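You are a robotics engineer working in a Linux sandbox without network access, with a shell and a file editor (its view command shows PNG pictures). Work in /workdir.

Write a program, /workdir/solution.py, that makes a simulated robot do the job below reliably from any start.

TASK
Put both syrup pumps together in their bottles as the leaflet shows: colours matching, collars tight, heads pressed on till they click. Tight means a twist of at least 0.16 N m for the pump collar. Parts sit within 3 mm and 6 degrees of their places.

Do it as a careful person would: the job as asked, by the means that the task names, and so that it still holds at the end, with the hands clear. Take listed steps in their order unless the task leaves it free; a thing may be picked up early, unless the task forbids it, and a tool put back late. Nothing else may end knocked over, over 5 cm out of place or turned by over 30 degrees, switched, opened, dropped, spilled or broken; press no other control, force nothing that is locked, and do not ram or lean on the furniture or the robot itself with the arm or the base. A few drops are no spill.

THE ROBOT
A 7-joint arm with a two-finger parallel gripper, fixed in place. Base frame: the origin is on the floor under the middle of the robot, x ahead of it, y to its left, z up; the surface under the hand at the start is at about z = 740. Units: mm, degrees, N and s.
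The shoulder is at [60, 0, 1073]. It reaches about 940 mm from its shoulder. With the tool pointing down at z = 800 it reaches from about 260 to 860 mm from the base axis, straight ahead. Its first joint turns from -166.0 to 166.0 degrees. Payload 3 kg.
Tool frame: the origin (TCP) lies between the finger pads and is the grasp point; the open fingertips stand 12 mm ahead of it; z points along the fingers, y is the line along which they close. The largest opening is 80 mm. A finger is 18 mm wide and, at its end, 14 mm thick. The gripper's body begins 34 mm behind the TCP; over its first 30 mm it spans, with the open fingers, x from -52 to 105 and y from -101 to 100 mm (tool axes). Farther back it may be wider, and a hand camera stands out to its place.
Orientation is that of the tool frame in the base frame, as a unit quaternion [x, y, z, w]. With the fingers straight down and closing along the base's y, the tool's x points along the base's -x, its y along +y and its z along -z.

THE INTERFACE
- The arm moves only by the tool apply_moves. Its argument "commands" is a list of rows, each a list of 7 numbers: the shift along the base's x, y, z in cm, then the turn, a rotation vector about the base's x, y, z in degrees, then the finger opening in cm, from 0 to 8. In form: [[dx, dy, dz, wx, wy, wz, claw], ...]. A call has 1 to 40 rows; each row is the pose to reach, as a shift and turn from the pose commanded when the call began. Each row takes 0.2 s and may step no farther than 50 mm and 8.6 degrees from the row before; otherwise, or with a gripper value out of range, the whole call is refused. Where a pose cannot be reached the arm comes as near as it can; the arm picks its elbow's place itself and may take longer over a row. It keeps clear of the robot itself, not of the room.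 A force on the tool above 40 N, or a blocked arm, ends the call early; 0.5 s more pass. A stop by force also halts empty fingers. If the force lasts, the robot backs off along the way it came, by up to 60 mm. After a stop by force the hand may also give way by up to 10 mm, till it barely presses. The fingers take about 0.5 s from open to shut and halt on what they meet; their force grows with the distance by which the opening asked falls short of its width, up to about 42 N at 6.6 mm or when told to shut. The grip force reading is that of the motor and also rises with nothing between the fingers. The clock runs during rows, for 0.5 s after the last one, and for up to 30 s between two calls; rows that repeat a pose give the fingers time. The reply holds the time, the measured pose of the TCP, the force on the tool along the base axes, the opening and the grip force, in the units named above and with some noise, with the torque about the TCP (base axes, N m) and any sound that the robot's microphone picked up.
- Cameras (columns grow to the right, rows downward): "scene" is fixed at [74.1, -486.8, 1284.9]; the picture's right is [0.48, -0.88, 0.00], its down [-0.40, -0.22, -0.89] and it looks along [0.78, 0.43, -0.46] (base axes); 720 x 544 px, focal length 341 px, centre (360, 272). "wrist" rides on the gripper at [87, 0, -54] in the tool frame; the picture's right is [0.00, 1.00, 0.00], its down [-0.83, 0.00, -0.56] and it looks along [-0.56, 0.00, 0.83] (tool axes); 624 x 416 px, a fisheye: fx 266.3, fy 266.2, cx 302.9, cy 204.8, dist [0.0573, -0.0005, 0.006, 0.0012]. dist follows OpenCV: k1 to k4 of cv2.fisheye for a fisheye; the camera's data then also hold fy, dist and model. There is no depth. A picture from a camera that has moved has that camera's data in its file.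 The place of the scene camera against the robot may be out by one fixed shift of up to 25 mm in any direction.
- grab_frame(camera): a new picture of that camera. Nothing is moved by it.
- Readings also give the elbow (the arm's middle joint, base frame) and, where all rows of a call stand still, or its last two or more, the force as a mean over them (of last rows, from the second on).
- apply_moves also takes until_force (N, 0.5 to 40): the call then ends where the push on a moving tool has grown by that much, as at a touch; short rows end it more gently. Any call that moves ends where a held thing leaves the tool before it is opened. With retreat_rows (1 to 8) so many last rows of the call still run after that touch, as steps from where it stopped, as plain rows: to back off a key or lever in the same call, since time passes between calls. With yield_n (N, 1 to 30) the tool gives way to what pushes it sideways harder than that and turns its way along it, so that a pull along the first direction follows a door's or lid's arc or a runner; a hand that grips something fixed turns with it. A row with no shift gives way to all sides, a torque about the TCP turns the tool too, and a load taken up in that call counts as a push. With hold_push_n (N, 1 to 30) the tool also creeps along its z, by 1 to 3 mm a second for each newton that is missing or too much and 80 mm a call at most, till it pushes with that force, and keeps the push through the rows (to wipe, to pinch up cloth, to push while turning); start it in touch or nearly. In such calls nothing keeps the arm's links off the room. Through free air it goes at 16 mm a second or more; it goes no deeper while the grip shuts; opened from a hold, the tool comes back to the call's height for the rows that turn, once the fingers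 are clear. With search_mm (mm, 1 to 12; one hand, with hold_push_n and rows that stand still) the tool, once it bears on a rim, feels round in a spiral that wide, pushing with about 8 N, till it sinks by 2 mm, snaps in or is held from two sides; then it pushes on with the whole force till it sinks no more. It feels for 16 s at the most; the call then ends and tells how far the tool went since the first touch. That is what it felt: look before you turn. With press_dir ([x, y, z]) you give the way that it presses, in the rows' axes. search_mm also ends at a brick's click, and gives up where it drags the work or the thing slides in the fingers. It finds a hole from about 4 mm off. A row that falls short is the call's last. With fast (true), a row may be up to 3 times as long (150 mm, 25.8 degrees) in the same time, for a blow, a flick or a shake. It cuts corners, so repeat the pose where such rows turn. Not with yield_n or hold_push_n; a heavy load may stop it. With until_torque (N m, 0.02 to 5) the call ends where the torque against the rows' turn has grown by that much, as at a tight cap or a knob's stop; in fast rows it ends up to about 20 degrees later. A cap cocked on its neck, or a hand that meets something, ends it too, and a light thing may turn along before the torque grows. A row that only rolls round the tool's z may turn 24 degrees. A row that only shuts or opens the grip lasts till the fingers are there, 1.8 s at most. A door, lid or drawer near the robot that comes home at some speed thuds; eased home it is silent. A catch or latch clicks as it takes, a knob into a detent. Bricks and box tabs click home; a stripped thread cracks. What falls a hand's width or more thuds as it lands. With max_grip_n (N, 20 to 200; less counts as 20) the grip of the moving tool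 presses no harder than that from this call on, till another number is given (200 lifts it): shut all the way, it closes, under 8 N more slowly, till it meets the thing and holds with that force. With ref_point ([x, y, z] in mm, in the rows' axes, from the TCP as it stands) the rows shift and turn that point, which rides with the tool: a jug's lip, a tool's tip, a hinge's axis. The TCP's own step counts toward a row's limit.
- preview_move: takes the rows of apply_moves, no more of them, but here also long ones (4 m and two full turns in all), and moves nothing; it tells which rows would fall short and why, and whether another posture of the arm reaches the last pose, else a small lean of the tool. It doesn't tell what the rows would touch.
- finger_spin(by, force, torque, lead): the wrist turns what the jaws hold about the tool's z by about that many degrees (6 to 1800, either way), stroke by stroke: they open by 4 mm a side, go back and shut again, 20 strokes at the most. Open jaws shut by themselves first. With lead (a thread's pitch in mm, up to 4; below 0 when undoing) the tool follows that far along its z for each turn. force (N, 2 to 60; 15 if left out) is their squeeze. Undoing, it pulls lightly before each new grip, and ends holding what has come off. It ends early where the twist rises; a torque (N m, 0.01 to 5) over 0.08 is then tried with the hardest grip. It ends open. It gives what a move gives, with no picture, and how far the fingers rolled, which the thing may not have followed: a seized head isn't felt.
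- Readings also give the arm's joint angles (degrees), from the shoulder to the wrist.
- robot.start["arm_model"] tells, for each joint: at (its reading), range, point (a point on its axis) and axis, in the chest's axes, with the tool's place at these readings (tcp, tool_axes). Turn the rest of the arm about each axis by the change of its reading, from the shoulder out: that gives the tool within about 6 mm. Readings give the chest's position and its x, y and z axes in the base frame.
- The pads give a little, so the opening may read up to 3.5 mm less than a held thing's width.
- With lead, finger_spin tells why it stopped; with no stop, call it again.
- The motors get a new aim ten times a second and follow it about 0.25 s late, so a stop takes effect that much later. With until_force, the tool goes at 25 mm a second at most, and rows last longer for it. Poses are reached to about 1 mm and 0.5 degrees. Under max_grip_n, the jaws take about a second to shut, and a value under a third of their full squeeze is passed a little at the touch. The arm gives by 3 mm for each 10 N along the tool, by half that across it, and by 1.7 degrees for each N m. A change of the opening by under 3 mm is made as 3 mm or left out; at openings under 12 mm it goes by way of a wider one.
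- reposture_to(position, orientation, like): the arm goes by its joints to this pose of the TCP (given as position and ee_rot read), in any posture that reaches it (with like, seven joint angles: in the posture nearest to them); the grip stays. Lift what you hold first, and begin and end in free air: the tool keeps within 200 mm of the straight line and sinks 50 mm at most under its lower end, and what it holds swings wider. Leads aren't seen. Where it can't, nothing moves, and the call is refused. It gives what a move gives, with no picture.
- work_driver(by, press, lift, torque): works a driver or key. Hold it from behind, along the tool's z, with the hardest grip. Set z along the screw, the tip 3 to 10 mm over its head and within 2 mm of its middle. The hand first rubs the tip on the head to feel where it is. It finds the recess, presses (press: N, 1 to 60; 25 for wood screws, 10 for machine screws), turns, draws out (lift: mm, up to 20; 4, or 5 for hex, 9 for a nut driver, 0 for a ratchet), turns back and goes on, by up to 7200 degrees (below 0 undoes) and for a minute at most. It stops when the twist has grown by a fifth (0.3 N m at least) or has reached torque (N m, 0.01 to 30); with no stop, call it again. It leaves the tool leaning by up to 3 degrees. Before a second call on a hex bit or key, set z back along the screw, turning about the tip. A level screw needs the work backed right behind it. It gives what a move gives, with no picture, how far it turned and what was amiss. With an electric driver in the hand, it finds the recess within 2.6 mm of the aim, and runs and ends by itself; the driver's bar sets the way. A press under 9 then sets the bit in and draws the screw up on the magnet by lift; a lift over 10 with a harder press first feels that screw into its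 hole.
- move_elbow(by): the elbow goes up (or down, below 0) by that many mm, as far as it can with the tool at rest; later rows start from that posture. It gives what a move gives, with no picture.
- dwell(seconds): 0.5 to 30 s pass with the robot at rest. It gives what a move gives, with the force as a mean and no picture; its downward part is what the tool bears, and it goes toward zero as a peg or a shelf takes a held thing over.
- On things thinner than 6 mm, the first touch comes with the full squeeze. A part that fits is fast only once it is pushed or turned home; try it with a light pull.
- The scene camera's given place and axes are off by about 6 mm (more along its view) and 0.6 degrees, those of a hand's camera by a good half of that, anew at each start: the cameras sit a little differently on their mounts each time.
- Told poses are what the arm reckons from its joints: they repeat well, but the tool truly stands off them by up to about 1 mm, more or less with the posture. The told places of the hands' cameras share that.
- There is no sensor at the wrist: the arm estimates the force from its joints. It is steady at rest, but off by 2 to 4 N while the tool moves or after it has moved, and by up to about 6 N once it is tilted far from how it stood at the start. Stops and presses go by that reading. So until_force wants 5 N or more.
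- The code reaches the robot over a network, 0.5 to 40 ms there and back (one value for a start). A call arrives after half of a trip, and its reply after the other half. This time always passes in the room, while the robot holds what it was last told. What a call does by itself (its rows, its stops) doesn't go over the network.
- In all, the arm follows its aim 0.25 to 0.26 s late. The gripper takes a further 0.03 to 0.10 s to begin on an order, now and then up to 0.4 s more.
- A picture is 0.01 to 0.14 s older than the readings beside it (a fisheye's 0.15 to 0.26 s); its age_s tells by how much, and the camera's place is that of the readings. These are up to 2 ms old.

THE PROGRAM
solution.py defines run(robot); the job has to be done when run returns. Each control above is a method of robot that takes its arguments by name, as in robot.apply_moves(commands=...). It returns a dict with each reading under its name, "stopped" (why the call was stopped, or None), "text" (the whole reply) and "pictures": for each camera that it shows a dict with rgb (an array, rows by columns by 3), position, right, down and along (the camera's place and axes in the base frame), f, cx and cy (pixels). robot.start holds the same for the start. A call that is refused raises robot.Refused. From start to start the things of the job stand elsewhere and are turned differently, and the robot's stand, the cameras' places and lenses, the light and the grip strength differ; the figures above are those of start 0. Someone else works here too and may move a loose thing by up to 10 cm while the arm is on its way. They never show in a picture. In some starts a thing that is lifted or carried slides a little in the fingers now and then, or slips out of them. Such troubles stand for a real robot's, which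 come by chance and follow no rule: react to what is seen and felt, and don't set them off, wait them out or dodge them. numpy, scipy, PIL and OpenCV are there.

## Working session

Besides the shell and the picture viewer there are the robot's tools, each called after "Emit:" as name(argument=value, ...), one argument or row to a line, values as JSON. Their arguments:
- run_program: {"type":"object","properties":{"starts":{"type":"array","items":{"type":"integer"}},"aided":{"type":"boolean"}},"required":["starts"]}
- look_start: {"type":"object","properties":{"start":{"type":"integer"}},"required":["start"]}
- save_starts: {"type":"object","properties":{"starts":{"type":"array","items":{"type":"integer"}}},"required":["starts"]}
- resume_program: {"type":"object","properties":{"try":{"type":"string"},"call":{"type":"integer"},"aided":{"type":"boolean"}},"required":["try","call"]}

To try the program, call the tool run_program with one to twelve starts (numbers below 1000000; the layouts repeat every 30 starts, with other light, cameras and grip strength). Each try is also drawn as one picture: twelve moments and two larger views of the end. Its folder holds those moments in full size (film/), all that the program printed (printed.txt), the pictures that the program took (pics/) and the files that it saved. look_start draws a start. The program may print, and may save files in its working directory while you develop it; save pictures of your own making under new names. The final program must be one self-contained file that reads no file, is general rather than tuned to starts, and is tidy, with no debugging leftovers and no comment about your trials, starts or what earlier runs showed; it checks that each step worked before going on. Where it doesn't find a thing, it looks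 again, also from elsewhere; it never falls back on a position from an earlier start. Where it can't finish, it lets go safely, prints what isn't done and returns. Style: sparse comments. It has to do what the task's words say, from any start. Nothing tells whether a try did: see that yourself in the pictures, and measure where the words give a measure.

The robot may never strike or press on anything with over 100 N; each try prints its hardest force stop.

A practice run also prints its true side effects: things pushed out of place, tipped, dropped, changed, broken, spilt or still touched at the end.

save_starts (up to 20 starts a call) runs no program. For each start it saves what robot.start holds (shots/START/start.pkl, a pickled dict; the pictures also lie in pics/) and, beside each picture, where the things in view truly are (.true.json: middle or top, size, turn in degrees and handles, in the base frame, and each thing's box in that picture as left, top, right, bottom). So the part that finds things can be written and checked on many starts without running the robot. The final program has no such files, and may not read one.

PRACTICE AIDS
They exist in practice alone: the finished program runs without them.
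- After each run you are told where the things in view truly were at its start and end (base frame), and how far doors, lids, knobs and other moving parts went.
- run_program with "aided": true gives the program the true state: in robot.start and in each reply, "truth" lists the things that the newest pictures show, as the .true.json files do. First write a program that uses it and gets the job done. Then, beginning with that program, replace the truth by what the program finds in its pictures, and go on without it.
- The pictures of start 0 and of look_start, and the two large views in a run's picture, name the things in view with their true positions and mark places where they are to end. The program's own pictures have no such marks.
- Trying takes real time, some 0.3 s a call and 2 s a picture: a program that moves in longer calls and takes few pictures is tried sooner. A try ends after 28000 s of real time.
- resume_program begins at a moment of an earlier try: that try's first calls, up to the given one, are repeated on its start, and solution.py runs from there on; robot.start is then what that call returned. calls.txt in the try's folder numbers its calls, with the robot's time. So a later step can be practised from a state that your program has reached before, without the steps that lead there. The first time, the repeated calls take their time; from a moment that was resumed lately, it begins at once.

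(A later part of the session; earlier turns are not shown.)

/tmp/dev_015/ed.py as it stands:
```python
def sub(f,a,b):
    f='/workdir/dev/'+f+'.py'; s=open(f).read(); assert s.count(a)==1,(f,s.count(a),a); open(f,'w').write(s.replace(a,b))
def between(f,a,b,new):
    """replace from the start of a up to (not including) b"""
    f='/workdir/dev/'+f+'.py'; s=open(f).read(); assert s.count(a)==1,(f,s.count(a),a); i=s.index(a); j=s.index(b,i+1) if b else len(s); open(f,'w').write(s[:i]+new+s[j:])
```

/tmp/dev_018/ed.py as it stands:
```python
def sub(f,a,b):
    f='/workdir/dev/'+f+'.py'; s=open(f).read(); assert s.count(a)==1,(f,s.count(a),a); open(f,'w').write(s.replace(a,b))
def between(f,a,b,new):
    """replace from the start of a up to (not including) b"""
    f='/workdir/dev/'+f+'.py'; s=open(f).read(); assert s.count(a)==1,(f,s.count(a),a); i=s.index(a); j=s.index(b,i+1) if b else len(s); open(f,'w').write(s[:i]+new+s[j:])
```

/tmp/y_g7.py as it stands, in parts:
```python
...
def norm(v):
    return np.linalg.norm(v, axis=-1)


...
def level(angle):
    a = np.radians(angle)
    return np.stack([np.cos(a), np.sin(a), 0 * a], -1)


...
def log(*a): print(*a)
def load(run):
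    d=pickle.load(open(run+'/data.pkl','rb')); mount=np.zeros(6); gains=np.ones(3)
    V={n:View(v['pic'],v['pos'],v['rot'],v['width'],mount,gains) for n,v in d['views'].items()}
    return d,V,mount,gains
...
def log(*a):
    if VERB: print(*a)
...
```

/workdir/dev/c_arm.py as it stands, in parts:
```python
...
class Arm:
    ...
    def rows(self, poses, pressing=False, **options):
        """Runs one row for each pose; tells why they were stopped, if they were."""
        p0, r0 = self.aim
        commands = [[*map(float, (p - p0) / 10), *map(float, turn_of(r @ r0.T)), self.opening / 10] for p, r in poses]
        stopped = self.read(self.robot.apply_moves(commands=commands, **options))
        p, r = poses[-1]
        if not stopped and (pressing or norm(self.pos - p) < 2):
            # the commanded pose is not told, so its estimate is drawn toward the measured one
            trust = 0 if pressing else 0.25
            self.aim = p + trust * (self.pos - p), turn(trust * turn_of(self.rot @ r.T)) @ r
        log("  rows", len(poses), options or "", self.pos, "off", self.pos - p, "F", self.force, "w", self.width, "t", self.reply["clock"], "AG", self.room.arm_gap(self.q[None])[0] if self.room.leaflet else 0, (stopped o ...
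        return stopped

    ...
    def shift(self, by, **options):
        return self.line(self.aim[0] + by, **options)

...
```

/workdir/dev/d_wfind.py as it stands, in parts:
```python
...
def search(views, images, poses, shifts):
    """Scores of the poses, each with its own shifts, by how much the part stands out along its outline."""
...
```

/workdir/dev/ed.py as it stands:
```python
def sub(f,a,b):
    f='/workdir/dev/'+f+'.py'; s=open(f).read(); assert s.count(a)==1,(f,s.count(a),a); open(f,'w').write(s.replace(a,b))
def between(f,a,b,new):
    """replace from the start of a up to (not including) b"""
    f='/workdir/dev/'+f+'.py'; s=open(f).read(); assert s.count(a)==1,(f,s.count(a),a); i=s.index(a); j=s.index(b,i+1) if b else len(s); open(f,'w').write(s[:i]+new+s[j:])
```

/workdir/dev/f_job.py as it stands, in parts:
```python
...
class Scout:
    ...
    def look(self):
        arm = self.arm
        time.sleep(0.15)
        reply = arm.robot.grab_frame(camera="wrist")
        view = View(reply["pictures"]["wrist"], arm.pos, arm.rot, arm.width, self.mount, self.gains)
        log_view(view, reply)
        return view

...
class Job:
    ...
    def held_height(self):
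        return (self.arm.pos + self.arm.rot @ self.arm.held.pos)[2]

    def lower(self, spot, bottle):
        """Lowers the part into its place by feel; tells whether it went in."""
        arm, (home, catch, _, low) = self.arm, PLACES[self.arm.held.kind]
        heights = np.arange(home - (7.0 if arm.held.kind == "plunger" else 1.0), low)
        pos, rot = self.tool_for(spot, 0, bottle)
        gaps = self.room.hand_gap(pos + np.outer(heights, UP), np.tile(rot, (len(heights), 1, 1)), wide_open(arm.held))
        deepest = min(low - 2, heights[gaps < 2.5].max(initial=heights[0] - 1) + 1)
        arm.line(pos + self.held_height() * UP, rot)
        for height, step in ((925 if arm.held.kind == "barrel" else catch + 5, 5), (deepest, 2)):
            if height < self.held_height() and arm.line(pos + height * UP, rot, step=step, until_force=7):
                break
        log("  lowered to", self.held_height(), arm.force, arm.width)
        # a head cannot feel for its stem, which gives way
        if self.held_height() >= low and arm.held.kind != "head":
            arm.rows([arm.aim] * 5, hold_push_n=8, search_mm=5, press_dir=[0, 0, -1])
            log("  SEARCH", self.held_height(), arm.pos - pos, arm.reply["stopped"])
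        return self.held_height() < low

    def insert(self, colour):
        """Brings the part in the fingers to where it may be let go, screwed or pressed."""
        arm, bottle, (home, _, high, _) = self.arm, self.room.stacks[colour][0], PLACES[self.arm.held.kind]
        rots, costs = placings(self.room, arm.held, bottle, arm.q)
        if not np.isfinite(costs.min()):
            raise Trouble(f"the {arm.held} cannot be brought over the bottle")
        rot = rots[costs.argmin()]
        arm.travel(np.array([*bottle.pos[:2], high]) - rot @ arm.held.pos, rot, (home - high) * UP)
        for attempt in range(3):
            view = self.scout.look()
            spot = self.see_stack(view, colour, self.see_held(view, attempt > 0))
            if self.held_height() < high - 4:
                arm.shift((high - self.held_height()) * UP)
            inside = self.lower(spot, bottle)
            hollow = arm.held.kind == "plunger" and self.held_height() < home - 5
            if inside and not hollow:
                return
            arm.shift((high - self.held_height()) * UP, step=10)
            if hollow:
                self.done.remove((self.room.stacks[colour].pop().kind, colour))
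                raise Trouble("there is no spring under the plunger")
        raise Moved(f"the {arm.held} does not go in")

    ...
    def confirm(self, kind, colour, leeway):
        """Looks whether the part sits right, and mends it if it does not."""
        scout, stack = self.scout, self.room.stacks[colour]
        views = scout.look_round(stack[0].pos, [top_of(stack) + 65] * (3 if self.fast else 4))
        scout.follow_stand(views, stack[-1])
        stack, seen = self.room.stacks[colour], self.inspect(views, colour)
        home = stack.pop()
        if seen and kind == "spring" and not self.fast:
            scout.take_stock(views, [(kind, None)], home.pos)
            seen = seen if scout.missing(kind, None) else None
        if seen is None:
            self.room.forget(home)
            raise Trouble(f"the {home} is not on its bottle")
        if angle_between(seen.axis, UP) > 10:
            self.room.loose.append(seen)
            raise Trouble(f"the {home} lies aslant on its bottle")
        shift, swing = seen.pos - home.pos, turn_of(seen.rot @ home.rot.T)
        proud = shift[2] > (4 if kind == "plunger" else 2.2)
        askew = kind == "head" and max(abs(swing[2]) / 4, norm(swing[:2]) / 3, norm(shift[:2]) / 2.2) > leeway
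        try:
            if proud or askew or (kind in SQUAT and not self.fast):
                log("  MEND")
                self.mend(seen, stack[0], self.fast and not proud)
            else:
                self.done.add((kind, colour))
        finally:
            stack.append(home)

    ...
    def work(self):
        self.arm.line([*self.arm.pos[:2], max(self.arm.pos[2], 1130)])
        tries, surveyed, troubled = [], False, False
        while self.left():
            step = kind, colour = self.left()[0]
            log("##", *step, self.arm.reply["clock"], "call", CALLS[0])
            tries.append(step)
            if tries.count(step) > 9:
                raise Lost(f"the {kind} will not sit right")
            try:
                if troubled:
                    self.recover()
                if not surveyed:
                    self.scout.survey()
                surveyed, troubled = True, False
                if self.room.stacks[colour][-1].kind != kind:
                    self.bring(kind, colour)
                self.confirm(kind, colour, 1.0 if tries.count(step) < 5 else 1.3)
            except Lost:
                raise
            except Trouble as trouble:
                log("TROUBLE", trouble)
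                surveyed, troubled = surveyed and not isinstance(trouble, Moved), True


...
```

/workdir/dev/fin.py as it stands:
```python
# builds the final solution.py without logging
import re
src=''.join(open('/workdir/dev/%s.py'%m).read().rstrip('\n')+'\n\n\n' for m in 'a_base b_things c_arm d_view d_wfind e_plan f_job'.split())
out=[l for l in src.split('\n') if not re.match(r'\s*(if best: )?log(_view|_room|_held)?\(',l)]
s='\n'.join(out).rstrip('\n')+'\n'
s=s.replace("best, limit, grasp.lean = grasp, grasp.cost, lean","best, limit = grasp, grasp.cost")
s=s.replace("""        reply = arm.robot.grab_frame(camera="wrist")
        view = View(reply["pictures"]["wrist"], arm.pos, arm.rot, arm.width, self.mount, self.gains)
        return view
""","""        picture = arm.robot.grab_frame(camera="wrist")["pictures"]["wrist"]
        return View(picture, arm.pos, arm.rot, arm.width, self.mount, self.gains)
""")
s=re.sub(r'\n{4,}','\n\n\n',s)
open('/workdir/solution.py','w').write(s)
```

View /workdir/v.jpg

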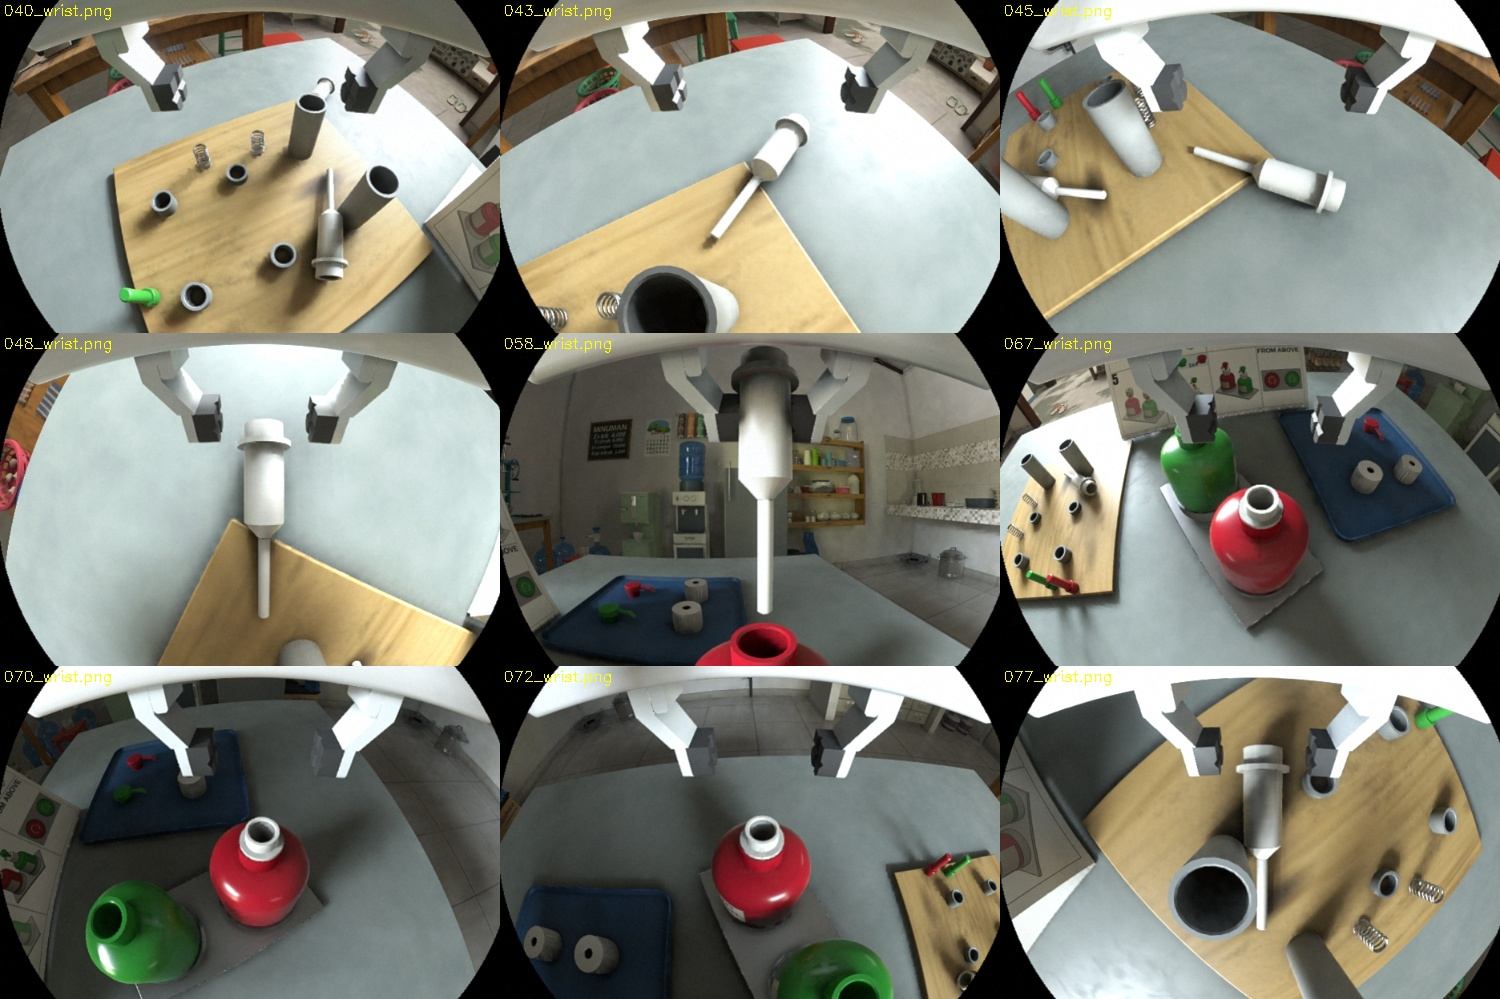

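```bash
cd /workdir; python - <<'E'
import json,glob,numpy as np
np.set_printoptions(precision=0,suppress=True)
for f in sorted(glob.glob('runs/023_start69/pics/*wrist.json'))[19:]:
    j=json.load(open(f)); p,r,d,a=(np.array(j[k]) for k in ('position','right','down','along'))
    x=-0.83*d-0.56*a; z=-0.56*d+0.83*a
    t=p-86.6*x+53.6*z
    print(f.split('/')[-1][:3],t,'lean %.0f'%np.degrees(np.arccos(min(1,-z[2]))),end=' | ')
E
echo; sed -n '165,304p' runs/023_start69/calls.txt | sed 's/apply_moves/m/; s/grab_frame/G/' | tr '\n' ';'
```

```text
067 [800.  83. 945.] lean 0 | 070 [802.  82. 945.] lean 0 | 072 [801.  82. 945.] lean 0 | 077 [ 634. -165.  800.] lean 40 | 086 [687.  27. 973.] lean 45 | 095 [686.  35. 945.] lean 0 | 097 [687.  35. 946.] lean 0 | 100 [687.  34. 945.] lean 0 | 104 [ 692. -332.  816.] lean 0 | 112 [801.  82. 923.] lean 0 | 120 [801.  82. 945.] lean 0 | 123 [802.  82. 946.] lean 0 | 125 [801.  82. 945.] lean 0 | 127 [ 626. -321.  817.] lean 0 | 134 [686.  35. 923.] lean 0 | 144 [686.  35. 945.] lean 0 | 146 [687.  35. 945.] lean 0 | 149 [686.  34. 945.] lean 0 | 153 [ 800. -174.  831.] lean 0 | 161 [801.  81. 938.] lean 0 | 168 [801.  81. 983.] lean 0 | 171 [802.  83. 983.] lean 0 | 173 [801.  82. 982.] lean 0 | 175 [ 792. -214.  831.] lean 0 | 183 [687.  35. 939.] lean 0 | 193 [687.  34. 983.] lean 0 | 195 [687.  34. 983.] lean 0 | 197 [687.  35. 983.] lean 0 | 199 [720. 281. 820.] lean 0 | 207 [802.  82. 981.] lean 0 | 220 [801.  82. 983.] lean 0 | 222 [802.  82. 983.] lean 0 | 224 [801.  83. 983.] lean 0 | 226 [720. 381. 819.] lean 0 | 234 [674.  32. 980.] lean 0 | 245 [673.  32. 983.] lean 0 | 247 [674.  33. 983.] lean 0 | 249 [674.  32. 983.] lean 0 | 252 [589. 381. 802.] lean 0 | 261 [785.  85. 954.] lean 0 | 273 [785.  86. 996.] lean 0 | 275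 [786.  86. 995.] lean 0 | 277 [786.  86. 995.] lean 0 | 282 [590. 281. 803.] lean 0 | 285 [ 322.  185. 1126.] lean 15 | 287 [ 379.    1. 1126.] lean 14 | 289 [ 322. -182. 1126.] lean 15 | 293 [ 612. -257. 1097.] lean 15 | 295 [ 667.   53. 1098.] lean 15 | 297 [ 560.  350. 1098.] lean 15 | 300 [730.  58. 984.] lean 0 | 302 [ 730.   58. 1025.] lean 0 | 304 [730.  59. 985.] lean 0 | 308 [ 729.   59. 1024.] lean 0 | 310 [ 658. -248.  901.] lean 0 | 312 [ 659. -249.  901.] lean 0 | 314 [ 659. -249.  901.] lean 0 | 318 [ 658. -249.  900.] lean 0 | 321 [645. 233. 810.] lean 0 | 329 [673.  33. 962.] lean 0 | 339 [673.  32. 995.] lean 0 | 341 [674.  33. 996.] lean 0 | 343 [675.  32. 996.] lean 0 | 
165 318.2 s m;166 318.4 s G;167 321.6 s m;168 321.8 s G;169 325.4 s m;170 325.5 s G;171 326.5 s m;172 329.5 s m;173 330.6 s m;174 331.9 s m;175 333.4 s m;176 337.5 s m;177 337.7 s G;178 338.7 s m;179 341.6 s m;180 345.6 s m;181 363.1 s m;182 390.9 s finger_spin;183 426.7 s finger_spin;184 427.8 s m;185 428.9 s m;186 432.9 s m;187 433.0 s G;188 436.2 s m;189 436.4 s G;190 439.6 s m;191 439.8 s G;192 443.4 s m;193 443.6 s G;194 444.6 s m;195 447.6 s m;196 448.7 s m;197 450.0 s m;198 451.6 s m;199 456.1 s m;200 456.2 s G;201 457.3 s m;202 460.2 s m;203 464.4 s m;204 483.7 s finger_spin;205 520.5 s finger_spin;206 521.6 s m;207 523.0 s m;208 524.4 s m;209 524.5 s G;210 527.8 s m;211 528.0 s G;212 531.2 s m;213 531.3 s G;214 535.8 s m;215 537.0 s reposture_to;216 537.1 s G;217 538.2 s m;218 541.1 s m;219 542.2 s m;220 543.5 s m;221 548.8 s m;222 550.4 s reposture_to;223 554.3 s m;224 554.4 s G;225 555.5 s m;226 556.9 s m;227 559.6 s m;228 560.7 s m;229 561.8 s m;230 562.9 s m;231 564.0 s m;232 565.0 s m;233 566.1 s m;234 567.2 s m;235 568.8 s m;236 568.9 s G;237 572.1 s m;238 572.3 s G;239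 575.5 s m;240 575.7 s G;241 580.3 s m;242 581.7 s reposture_to;243 582.9 s m;244 583.0 s G;245 584.3 s m;246 589.1 s m;247 589.3 s G;248 591.1 s m;249 591.3 s G;250 593.1 s m;251 593.3 s G;252 596.2 s m;253 597.9 s reposture_to;254 599.6 s m;255 599.8 s G;256 602.2 s m;257 602.3 s G;258 604.8 s m;259 604.9 s G;260 613.0 s m;261 613.2 s G;262 616.5 s m;263 616.6 s G;264 619.8 s m;265 620.0 s G;266 621.4 s m;267 623.0 s reposture_to;268 625.6 s m;269 625.8 s G;270 630.0 s m;271 630.2 s G;272 633.4 s m;273 633.5 s G;274 636.9 s m;275 637.0 s G;276 638.1 s m;277 639.7 s reposture_to;278 642.7 s m;279 642.8 s G;280 656.8 s m;281 657.0 s G;282 658.0 s m;283 660.9 s m;284 662.0 s m;285 663.4 s m;286 664.9 s m;287 666.1 s reposture_to;288 670.2 s m;289 670.3 s G;290 671.5 s m;291 672.8 s m;292 675.5 s m;293 676.6 s m;294 677.7 s m;295 678.6 s m;296 680.2 s m;297 681.5 s m;298 683.6 s m;299 683.7 s G;300 687.0 s m;301 687.2 s G;302 690.4 s m;303 690.6 s G;304 693.4 s m;
```

```bash
cd /workdir; cat > solution.py <<'E'
def show(n, r):
    print(n, r["position"], r["contact_force"], r["stopped"], [(t["name"], t["centre"]) for t in r.get("truth", []) if "stand" in t["name"]])
def run(robot):
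    show("start", robot.start)
    show("look", robot.grab_frame(camera="scene"))
    r = robot.apply_moves(commands=[[0, 0, 0, 0, 0, 0, 0]] * 5, hold_push_n=8, search_mm=5, press_dir=[0, 0, -1])
    show("search", r); print(r["text"][:600])
    show("look", robot.grab_frame(camera="scene"))
    for _ in range(2):
        show("spin", robot.finger_spin(by=360, force=20, lead=3, torque=0.25))
        show("look", robot.grab_frame(camera="scene"))
E
```

```text
(no output)
```

Emit:
resume_program(
  try="023_start69",
  call=180,
  aided=true,
)

```text
start 69: the program crashed; ended at 346 s after 1 calls; force stops 0; side effects: syrup collar0 is still touched; picture: runs/024_start69/film.png
truly, at the start (base frame, mm): syrup stand middle [745.0, 58.0, 803.0], turned -157.0 degrees; pump barrel middle [505.0, -370.0, 754.0], turned -62.0 degrees; pump spring middle [693.0, -333.0, 764.0], turned -34.0 degrees; red plunger middle [801.0, -174.0, 774.0], turned 126.0 degrees; pump barrel middle [605.0, -209.0, 760.0], turned 141.0 degrees; pump spring middle [628.0, -322.0, 764.0], turned -8.0 degrees; green plunger middle [793.0, -215.0, 774.0], turned 166.0 degrees; pump collar middle [720.0, 280.0, 760.0], turned 90.0 degrees; red pump head middle [605.0, 380.0, 756.0], turned 90.0 degrees; pump collar middle [720.0, 380.0, 760.0], turned 90.0 degrees; green pump head middle [605.0, 280.0, 756.0], turned 90.0 degrees; syrup pump leaflet middle [394.0, 67.0, 873.0], turned 92.0 degrees
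truly, at the end (base frame, mm): syrup stand middle [745.0, 58.0, 803.0], turned -157.0 degrees; red plunger middle [802.0, 81.0, 893.0], turned 133.0 degrees; pump barrel middle [688.0, 33.0, 819.0], turned 176.0 degrees; green plunger middle [687.0, 32.0, 893.0], turned 173.0 degrees; pump collar middle [803.0, 81.0, 882.0], turned 67.0 degrees; red pump head middle [605.0, 380.0, 756.0], turned 90.0 degrees; pump collar middle [720.0, 380.0, 760.0], turned 90.0 degrees; green pump head middle [605.0, 280.0, 756.0], turned 90.0 degrees; pump tray middle [660.0, 330.0, 746.0], turned 90.0 degrees; drying board middle [660.0, -250.0, 782.0], turned 90.0 degrees; syrup pump leaflet middle [394.0, 67.0, 873.0], turned 92.0 degrees
start [802.2, 80.8, 900.7] [1.6, -0.6, 1.7] stopped in row 17: the force on the tool changed by as much as was asked; the commanded pose now lies on the row's line, as far along as the tool got [('syrup stand', [745.0, 58.0, 803.0])]
Traceback (most recent call last):
  File "solution.py", line 5, in run
    show("look", robot.grab_frame(camera="scene"))
    ~~~~^^^^^^^^^^^^^^^^^^^^^^^^^^^^^^^^^^^^^^^^^^
  File "solution.py", line 2, in show
    print(n, r["position"], r["contact_force"], r["stopped"], [(t["name"], t["centre"]) for t in r.get("truth", []) if "stand" in t["name"]])
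             ~^^^^^^^^^^^^
KeyError: 'position'
```

```bash
cd /workdir; sed -i 's/r\["position"\], r\["contact_force"\], r\["stopped"\]/r.get("position"), r.get("contact_force"), r.get("stopped")/' solution.py
```

```text
(no output)
```

Emit:
resume_program(
  try="023_start69",
  call=180,
  aided=true,
)

```text
start 69: the program ran to its end; ended at 427 s after 7 calls; force stops 0; side effects: none; picture: runs/025_start69/film.png
truly, at the start (base frame, mm): syrup stand middle [745.0, 58.0, 803.0], turned -157.0 degrees; pump barrel middle [505.0, -370.0, 754.0], turned -62.0 degrees; pump spring middle [693.0, -333.0, 764.0], turned -34.0 degrees; red plunger middle [801.0, -174.0, 774.0], turned 126.0 degrees; pump barrel middle [605.0, -209.0, 760.0], turned 141.0 degrees; pump spring middle [628.0, -322.0, 764.0], turned -8.0 degrees; green plunger middle [793.0, -215.0, 774.0], turned 166.0 degrees; pump collar middle [720.0, 280.0, 760.0], turned 90.0 degrees; red pump head middle [605.0, 380.0, 756.0], turned 90.0 degrees; pump collar middle [720.0, 380.0, 760.0], turned 90.0 degrees; green pump head middle [605.0, 280.0, 756.0], turned 90.0 degrees; syrup pump leaflet middle [394.0, 67.0, 873.0], turned 92.0 degrees
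truly, at the end (base frame, mm): syrup stand middle [741.0, 60.0, 803.0], turned -156.0 degrees; red plunger middle [798.0, 85.0, 893.0], turned 134.0 degrees; pump barrel middle [685.0, 34.0, 819.0], turned 177.0 degrees; green plunger middle [684.0, 33.0, 893.0], turned 174.0 degrees; pump collar middle [797.0, 85.0, 871.0], turned 71.0 degrees; red pump head middle [605.0, 380.0, 756.0], turned 90.0 degrees; pump collar middle [720.0, 380.0, 760.0], turned 90.0 degrees; green pump head middle [605.0, 280.0, 756.0], turned 90.0 degrees; pump tray middle [660.0, 330.0, 746.0], turned 90.0 degrees; drying board middle [660.0, -250.0, 782.0], turned 90.0 degrees; syrup pump leaflet middle [394.0, 67.0, 873.0], turned 92.0 degrees
start [802.2, 80.8, 900.7] [1.6, -0.6, 1.7] stopped in row 17: the force on the tool changed by as much as was asked; the commanded pose now lies on the row's line, as far along as the tool got [('syrup stand', [745.0, 58.0, 803.0])]
look None None None [('syrup stand', [745.0, 58.0, 803.0])]
search [797.5, 84.7, 895.4] [9.2, 1.0, 4.3] None [('syrup stand', [741.0, 60.0, 803.0])]
clock: 363.1
position: [797.5, 84.7, 895.4]
ee_rot: [0.328, 0.945, 0.001, 0.004]
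contact_force: [9.2, 1.0, 4.3]
mean force: [1.23, -0.48, 6.57]
torque: [-0.52, 0.32, -0.13]
width: 41.0
finger_force: 25.0
joint angles: [17.4, 46.6, -15.1, 76.3, 12.7, 58.3, 38.6]
elbow: [338.0, 65.3, 1232.1]
joints allow a turn about the tool's z of: [90.0, -270.0]
the tool went since the first touch: [-4.1, 3.9, 0.0]
chest position: [0.3, 0.1, 1073.0]
chest axes: [[1.0, 0.0, -0.0001], [0.0, 1.0, -0.0001], [0.0001, 0.0001, 1.0]]
look None None None [('syrup stand', [741.0, 60.0, 803.0])]
spin [797.1, 85.2, 892.2] [1.5, 1.1, -1.9] None [('syrup stand', [741.0, 59.0, 803.0])]
look None None None [('syrup stand', [741.0, 59.0, 803.0])]
spin [797.0, 83.8, 889.6] [0.9, -1.1, -1.1] the twist at the wrist rose to the torque asked for [('syrup stand', [741.0, 60.0, 803.0])]
look None None None [('syrup stand', [741.0, 60.0, 803.0])]
```

```bash
cd /workdir; cat > solution.py <<'E'
import numpy as np
def show(n, r):
    print(n, r.get("position"), r.get("contact_force"), r.get("stopped"), r.get("clock"), [(t["name"], t["centre"]) for t in r.get("truth", []) if "stand" in t["name"]])
def run(robot):
    rows = [[float(0.12 * np.cos(a)), float(0.12 * np.sin(a)), 0, 0, 0, 0, 0] for a in np.radians(np.arange(0, 361, 45.0))] + [[0] * 7] * 2
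    show("stir", robot.apply_moves(commands=rows, hold_push_n=8, press_dir=[0, 0, -1]))
    show("look", robot.grab_frame(camera="scene"))
    for _ in range(2):
        show("spin", robot.finger_spin(by=360, force=20, lead=3, torque=0.25))
        show("look", robot.grab_frame(camera="scene"))
E
```

```text
(no output)
```

Emit:
resume_program(
  try="023_start69",
  call=180,
  aided=true,
)

```text
start 69: the program ran to its end; ended at 412 s after 6 calls; force stops 0; side effects: none; picture: runs/026_start69/film.png
truly, at the start (base frame, mm): syrup stand middle [745.0, 58.0, 803.0], turned -157.0 degrees; pump barrel middle [505.0, -370.0, 754.0], turned -62.0 degrees; pump spring middle [693.0, -333.0, 764.0], turned -34.0 degrees; red plunger middle [801.0, -174.0, 774.0], turned 126.0 degrees; pump barrel middle [605.0, -209.0, 760.0], turned 141.0 degrees; pump spring middle [628.0, -322.0, 764.0], turned -8.0 degrees; green plunger middle [793.0, -215.0, 774.0], turned 166.0 degrees; pump collar middle [720.0, 280.0, 760.0], turned 90.0 degrees; red pump head middle [605.0, 380.0, 756.0], turned 90.0 degrees; pump collar middle [720.0, 380.0, 760.0], turned 90.0 degrees; green pump head middle [605.0, 280.0, 756.0], turned 90.0 degrees; syrup pump leaflet middle [394.0, 67.0, 873.0], turned 92.0 degrees
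truly, at the end (base frame, mm): syrup stand middle [745.0, 58.0, 803.0], turned -157.0 degrees; red plunger middle [803.0, 82.0, 893.0], turned 134.0 degrees; pump barrel middle [688.0, 33.0, 819.0], turned 176.0 degrees; green plunger middle [688.0, 32.0, 893.0], turned 174.0 degrees; pump collar middle [802.0, 82.0, 871.0], turned 69.0 degrees; red pump head middle [605.0, 380.0, 756.0], turned 90.0 degrees; pump collar middle [720.0, 380.0, 760.0], turned 90.0 degrees; green pump head middle [605.0, 280.0, 756.0], turned 90.0 degrees; pump tray middle [660.0, 330.0, 746.0], turned 90.0 degrees; drying board middle [660.0, -250.0, 782.0], turned 90.0 degrees; syrup pump leaflet middle [394.0, 67.0, 873.0], turned 92.0 degrees
stir [801.7, 80.9, 895.4] [-5.9, -0.5, 7.9] None 348.3 [('syrup stand', [745.0, 58.0, 803.0])]
look None None None None [('syrup stand', [745.0, 58.0, 803.0])]
spin [801.6, 81.1, 893.7] [1.0, 1.1, -2.0] None 375.9 [('syrup stand', [745.0, 58.0, 803.0])]
look None None None None [('syrup stand', [745.0, 58.0, 803.0])]
spin [801.9, 81.7, 891.6] [1.3, -1.5, -3.1] the twist at the wrist rose to the torque asked for 411.7 [('syrup stand', [745.0, 58.0, 803.0])]
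look None None None None [('syrup stand', [745.0, 58.0, 803.0])]
```

```bash
cd /workdir/dev; python - <<'E'
from ed import *
between('f_job','''        if self.held_height() >= low and arm.held.kind != "head":''','''    def insert(self, colour):''','''        if self.held_height() >= low and arm.held.kind != "head":
            self.feel(low)
        return self.held_height() < low

    def feel(self, low):
        """Works a part off the rim that it has caught on: by a small stir, or else by a wider search."""
        arm, (pos, rot), push = self.arm, self.arm.aim, dict(hold_push_n=8, press_dir=[0, 0, -1])
        arm.rows([(pos + 1.2 * way, rot) for way in level(np.arange(0, 361, 45.0))] + [(pos, rot)] * 2, **push)
        log("  SEARCH stir", self.held_height(), arm.pos - pos, arm.reply["stopped"])
        if self.held_height() >= low:
            arm.rows([arm.aim] * 5, search_mm=5, **push)
            log("  SEARCH", self.held_height(), arm.pos - pos, arm.reply["stopped"])

''')
sub('f_job','max(abs(swing[2]) / 4, norm(swing[:2]) / 3, norm(shift[:2]) / 2.2) > leeway','max(abs(swing[2]) / 3, norm(swing[:2]) / 3, norm(shift[:2]) / 2.2) > leeway')
sub('f_job','1.0 if tries.count(step) < 5 else 1.3','1.0 if tries.count(step) < 5 else 1.4')
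E
cd ..; python dev/fin.py; python -c "import solution"; rm -rf __pycache__; python dev/lint.py; sed -n '/def lower/,/def insert/p' solution.py
```

```text
unused def run
unused attr outline 722
    def lower(self, spot, bottle):
        """Lowers the part into its place by feel; tells whether it went in."""
        arm, (home, catch, _, low) = self.arm, PLACES[self.arm.held.kind]
        heights = np.arange(home - (7.0 if arm.held.kind == "plunger" else 1.0), low)
        pos, rot = self.tool_for(spot, 0, bottle)
        gaps = self.room.hand_gap(pos + np.outer(heights, UP), np.tile(rot, (len(heights), 1, 1)), wide_open(arm.held))
        deepest = min(low - 2, heights[gaps < 2.5].max(initial=heights[0] - 1) + 1)
        arm.line(pos + self.held_height() * UP, rot)
        for height, step in ((925 if arm.held.kind == "barrel" else catch + 5, 5), (deepest, 2)):
            if height < self.held_height() and arm.line(pos + height * UP, rot, step=step, until_force=7):
                break
        # a head cannot feel for its stem, which gives way
        if self.held_height() >= low and arm.held.kind != "head":
            self.feel(low)
        return self.held_height() < low

    def feel(self, low):
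        """Works a part off the rim that it has caught on: by a small stir, or else by a wider search."""
        arm, (pos, rot), push = self.arm, self.arm.aim, dict(hold_push_n=8, press_dir=[0, 0, -1])
        arm.rows([(pos + 1.2 * way, rot) for way in level(np.arange(0, 361, 45.0))] + [(pos, rot)] * 2, **push)
        if self.held_height() >= low:
            arm.rows([arm.aim] * 5, search_mm=5, **push)

    def insert(self, colour):
```

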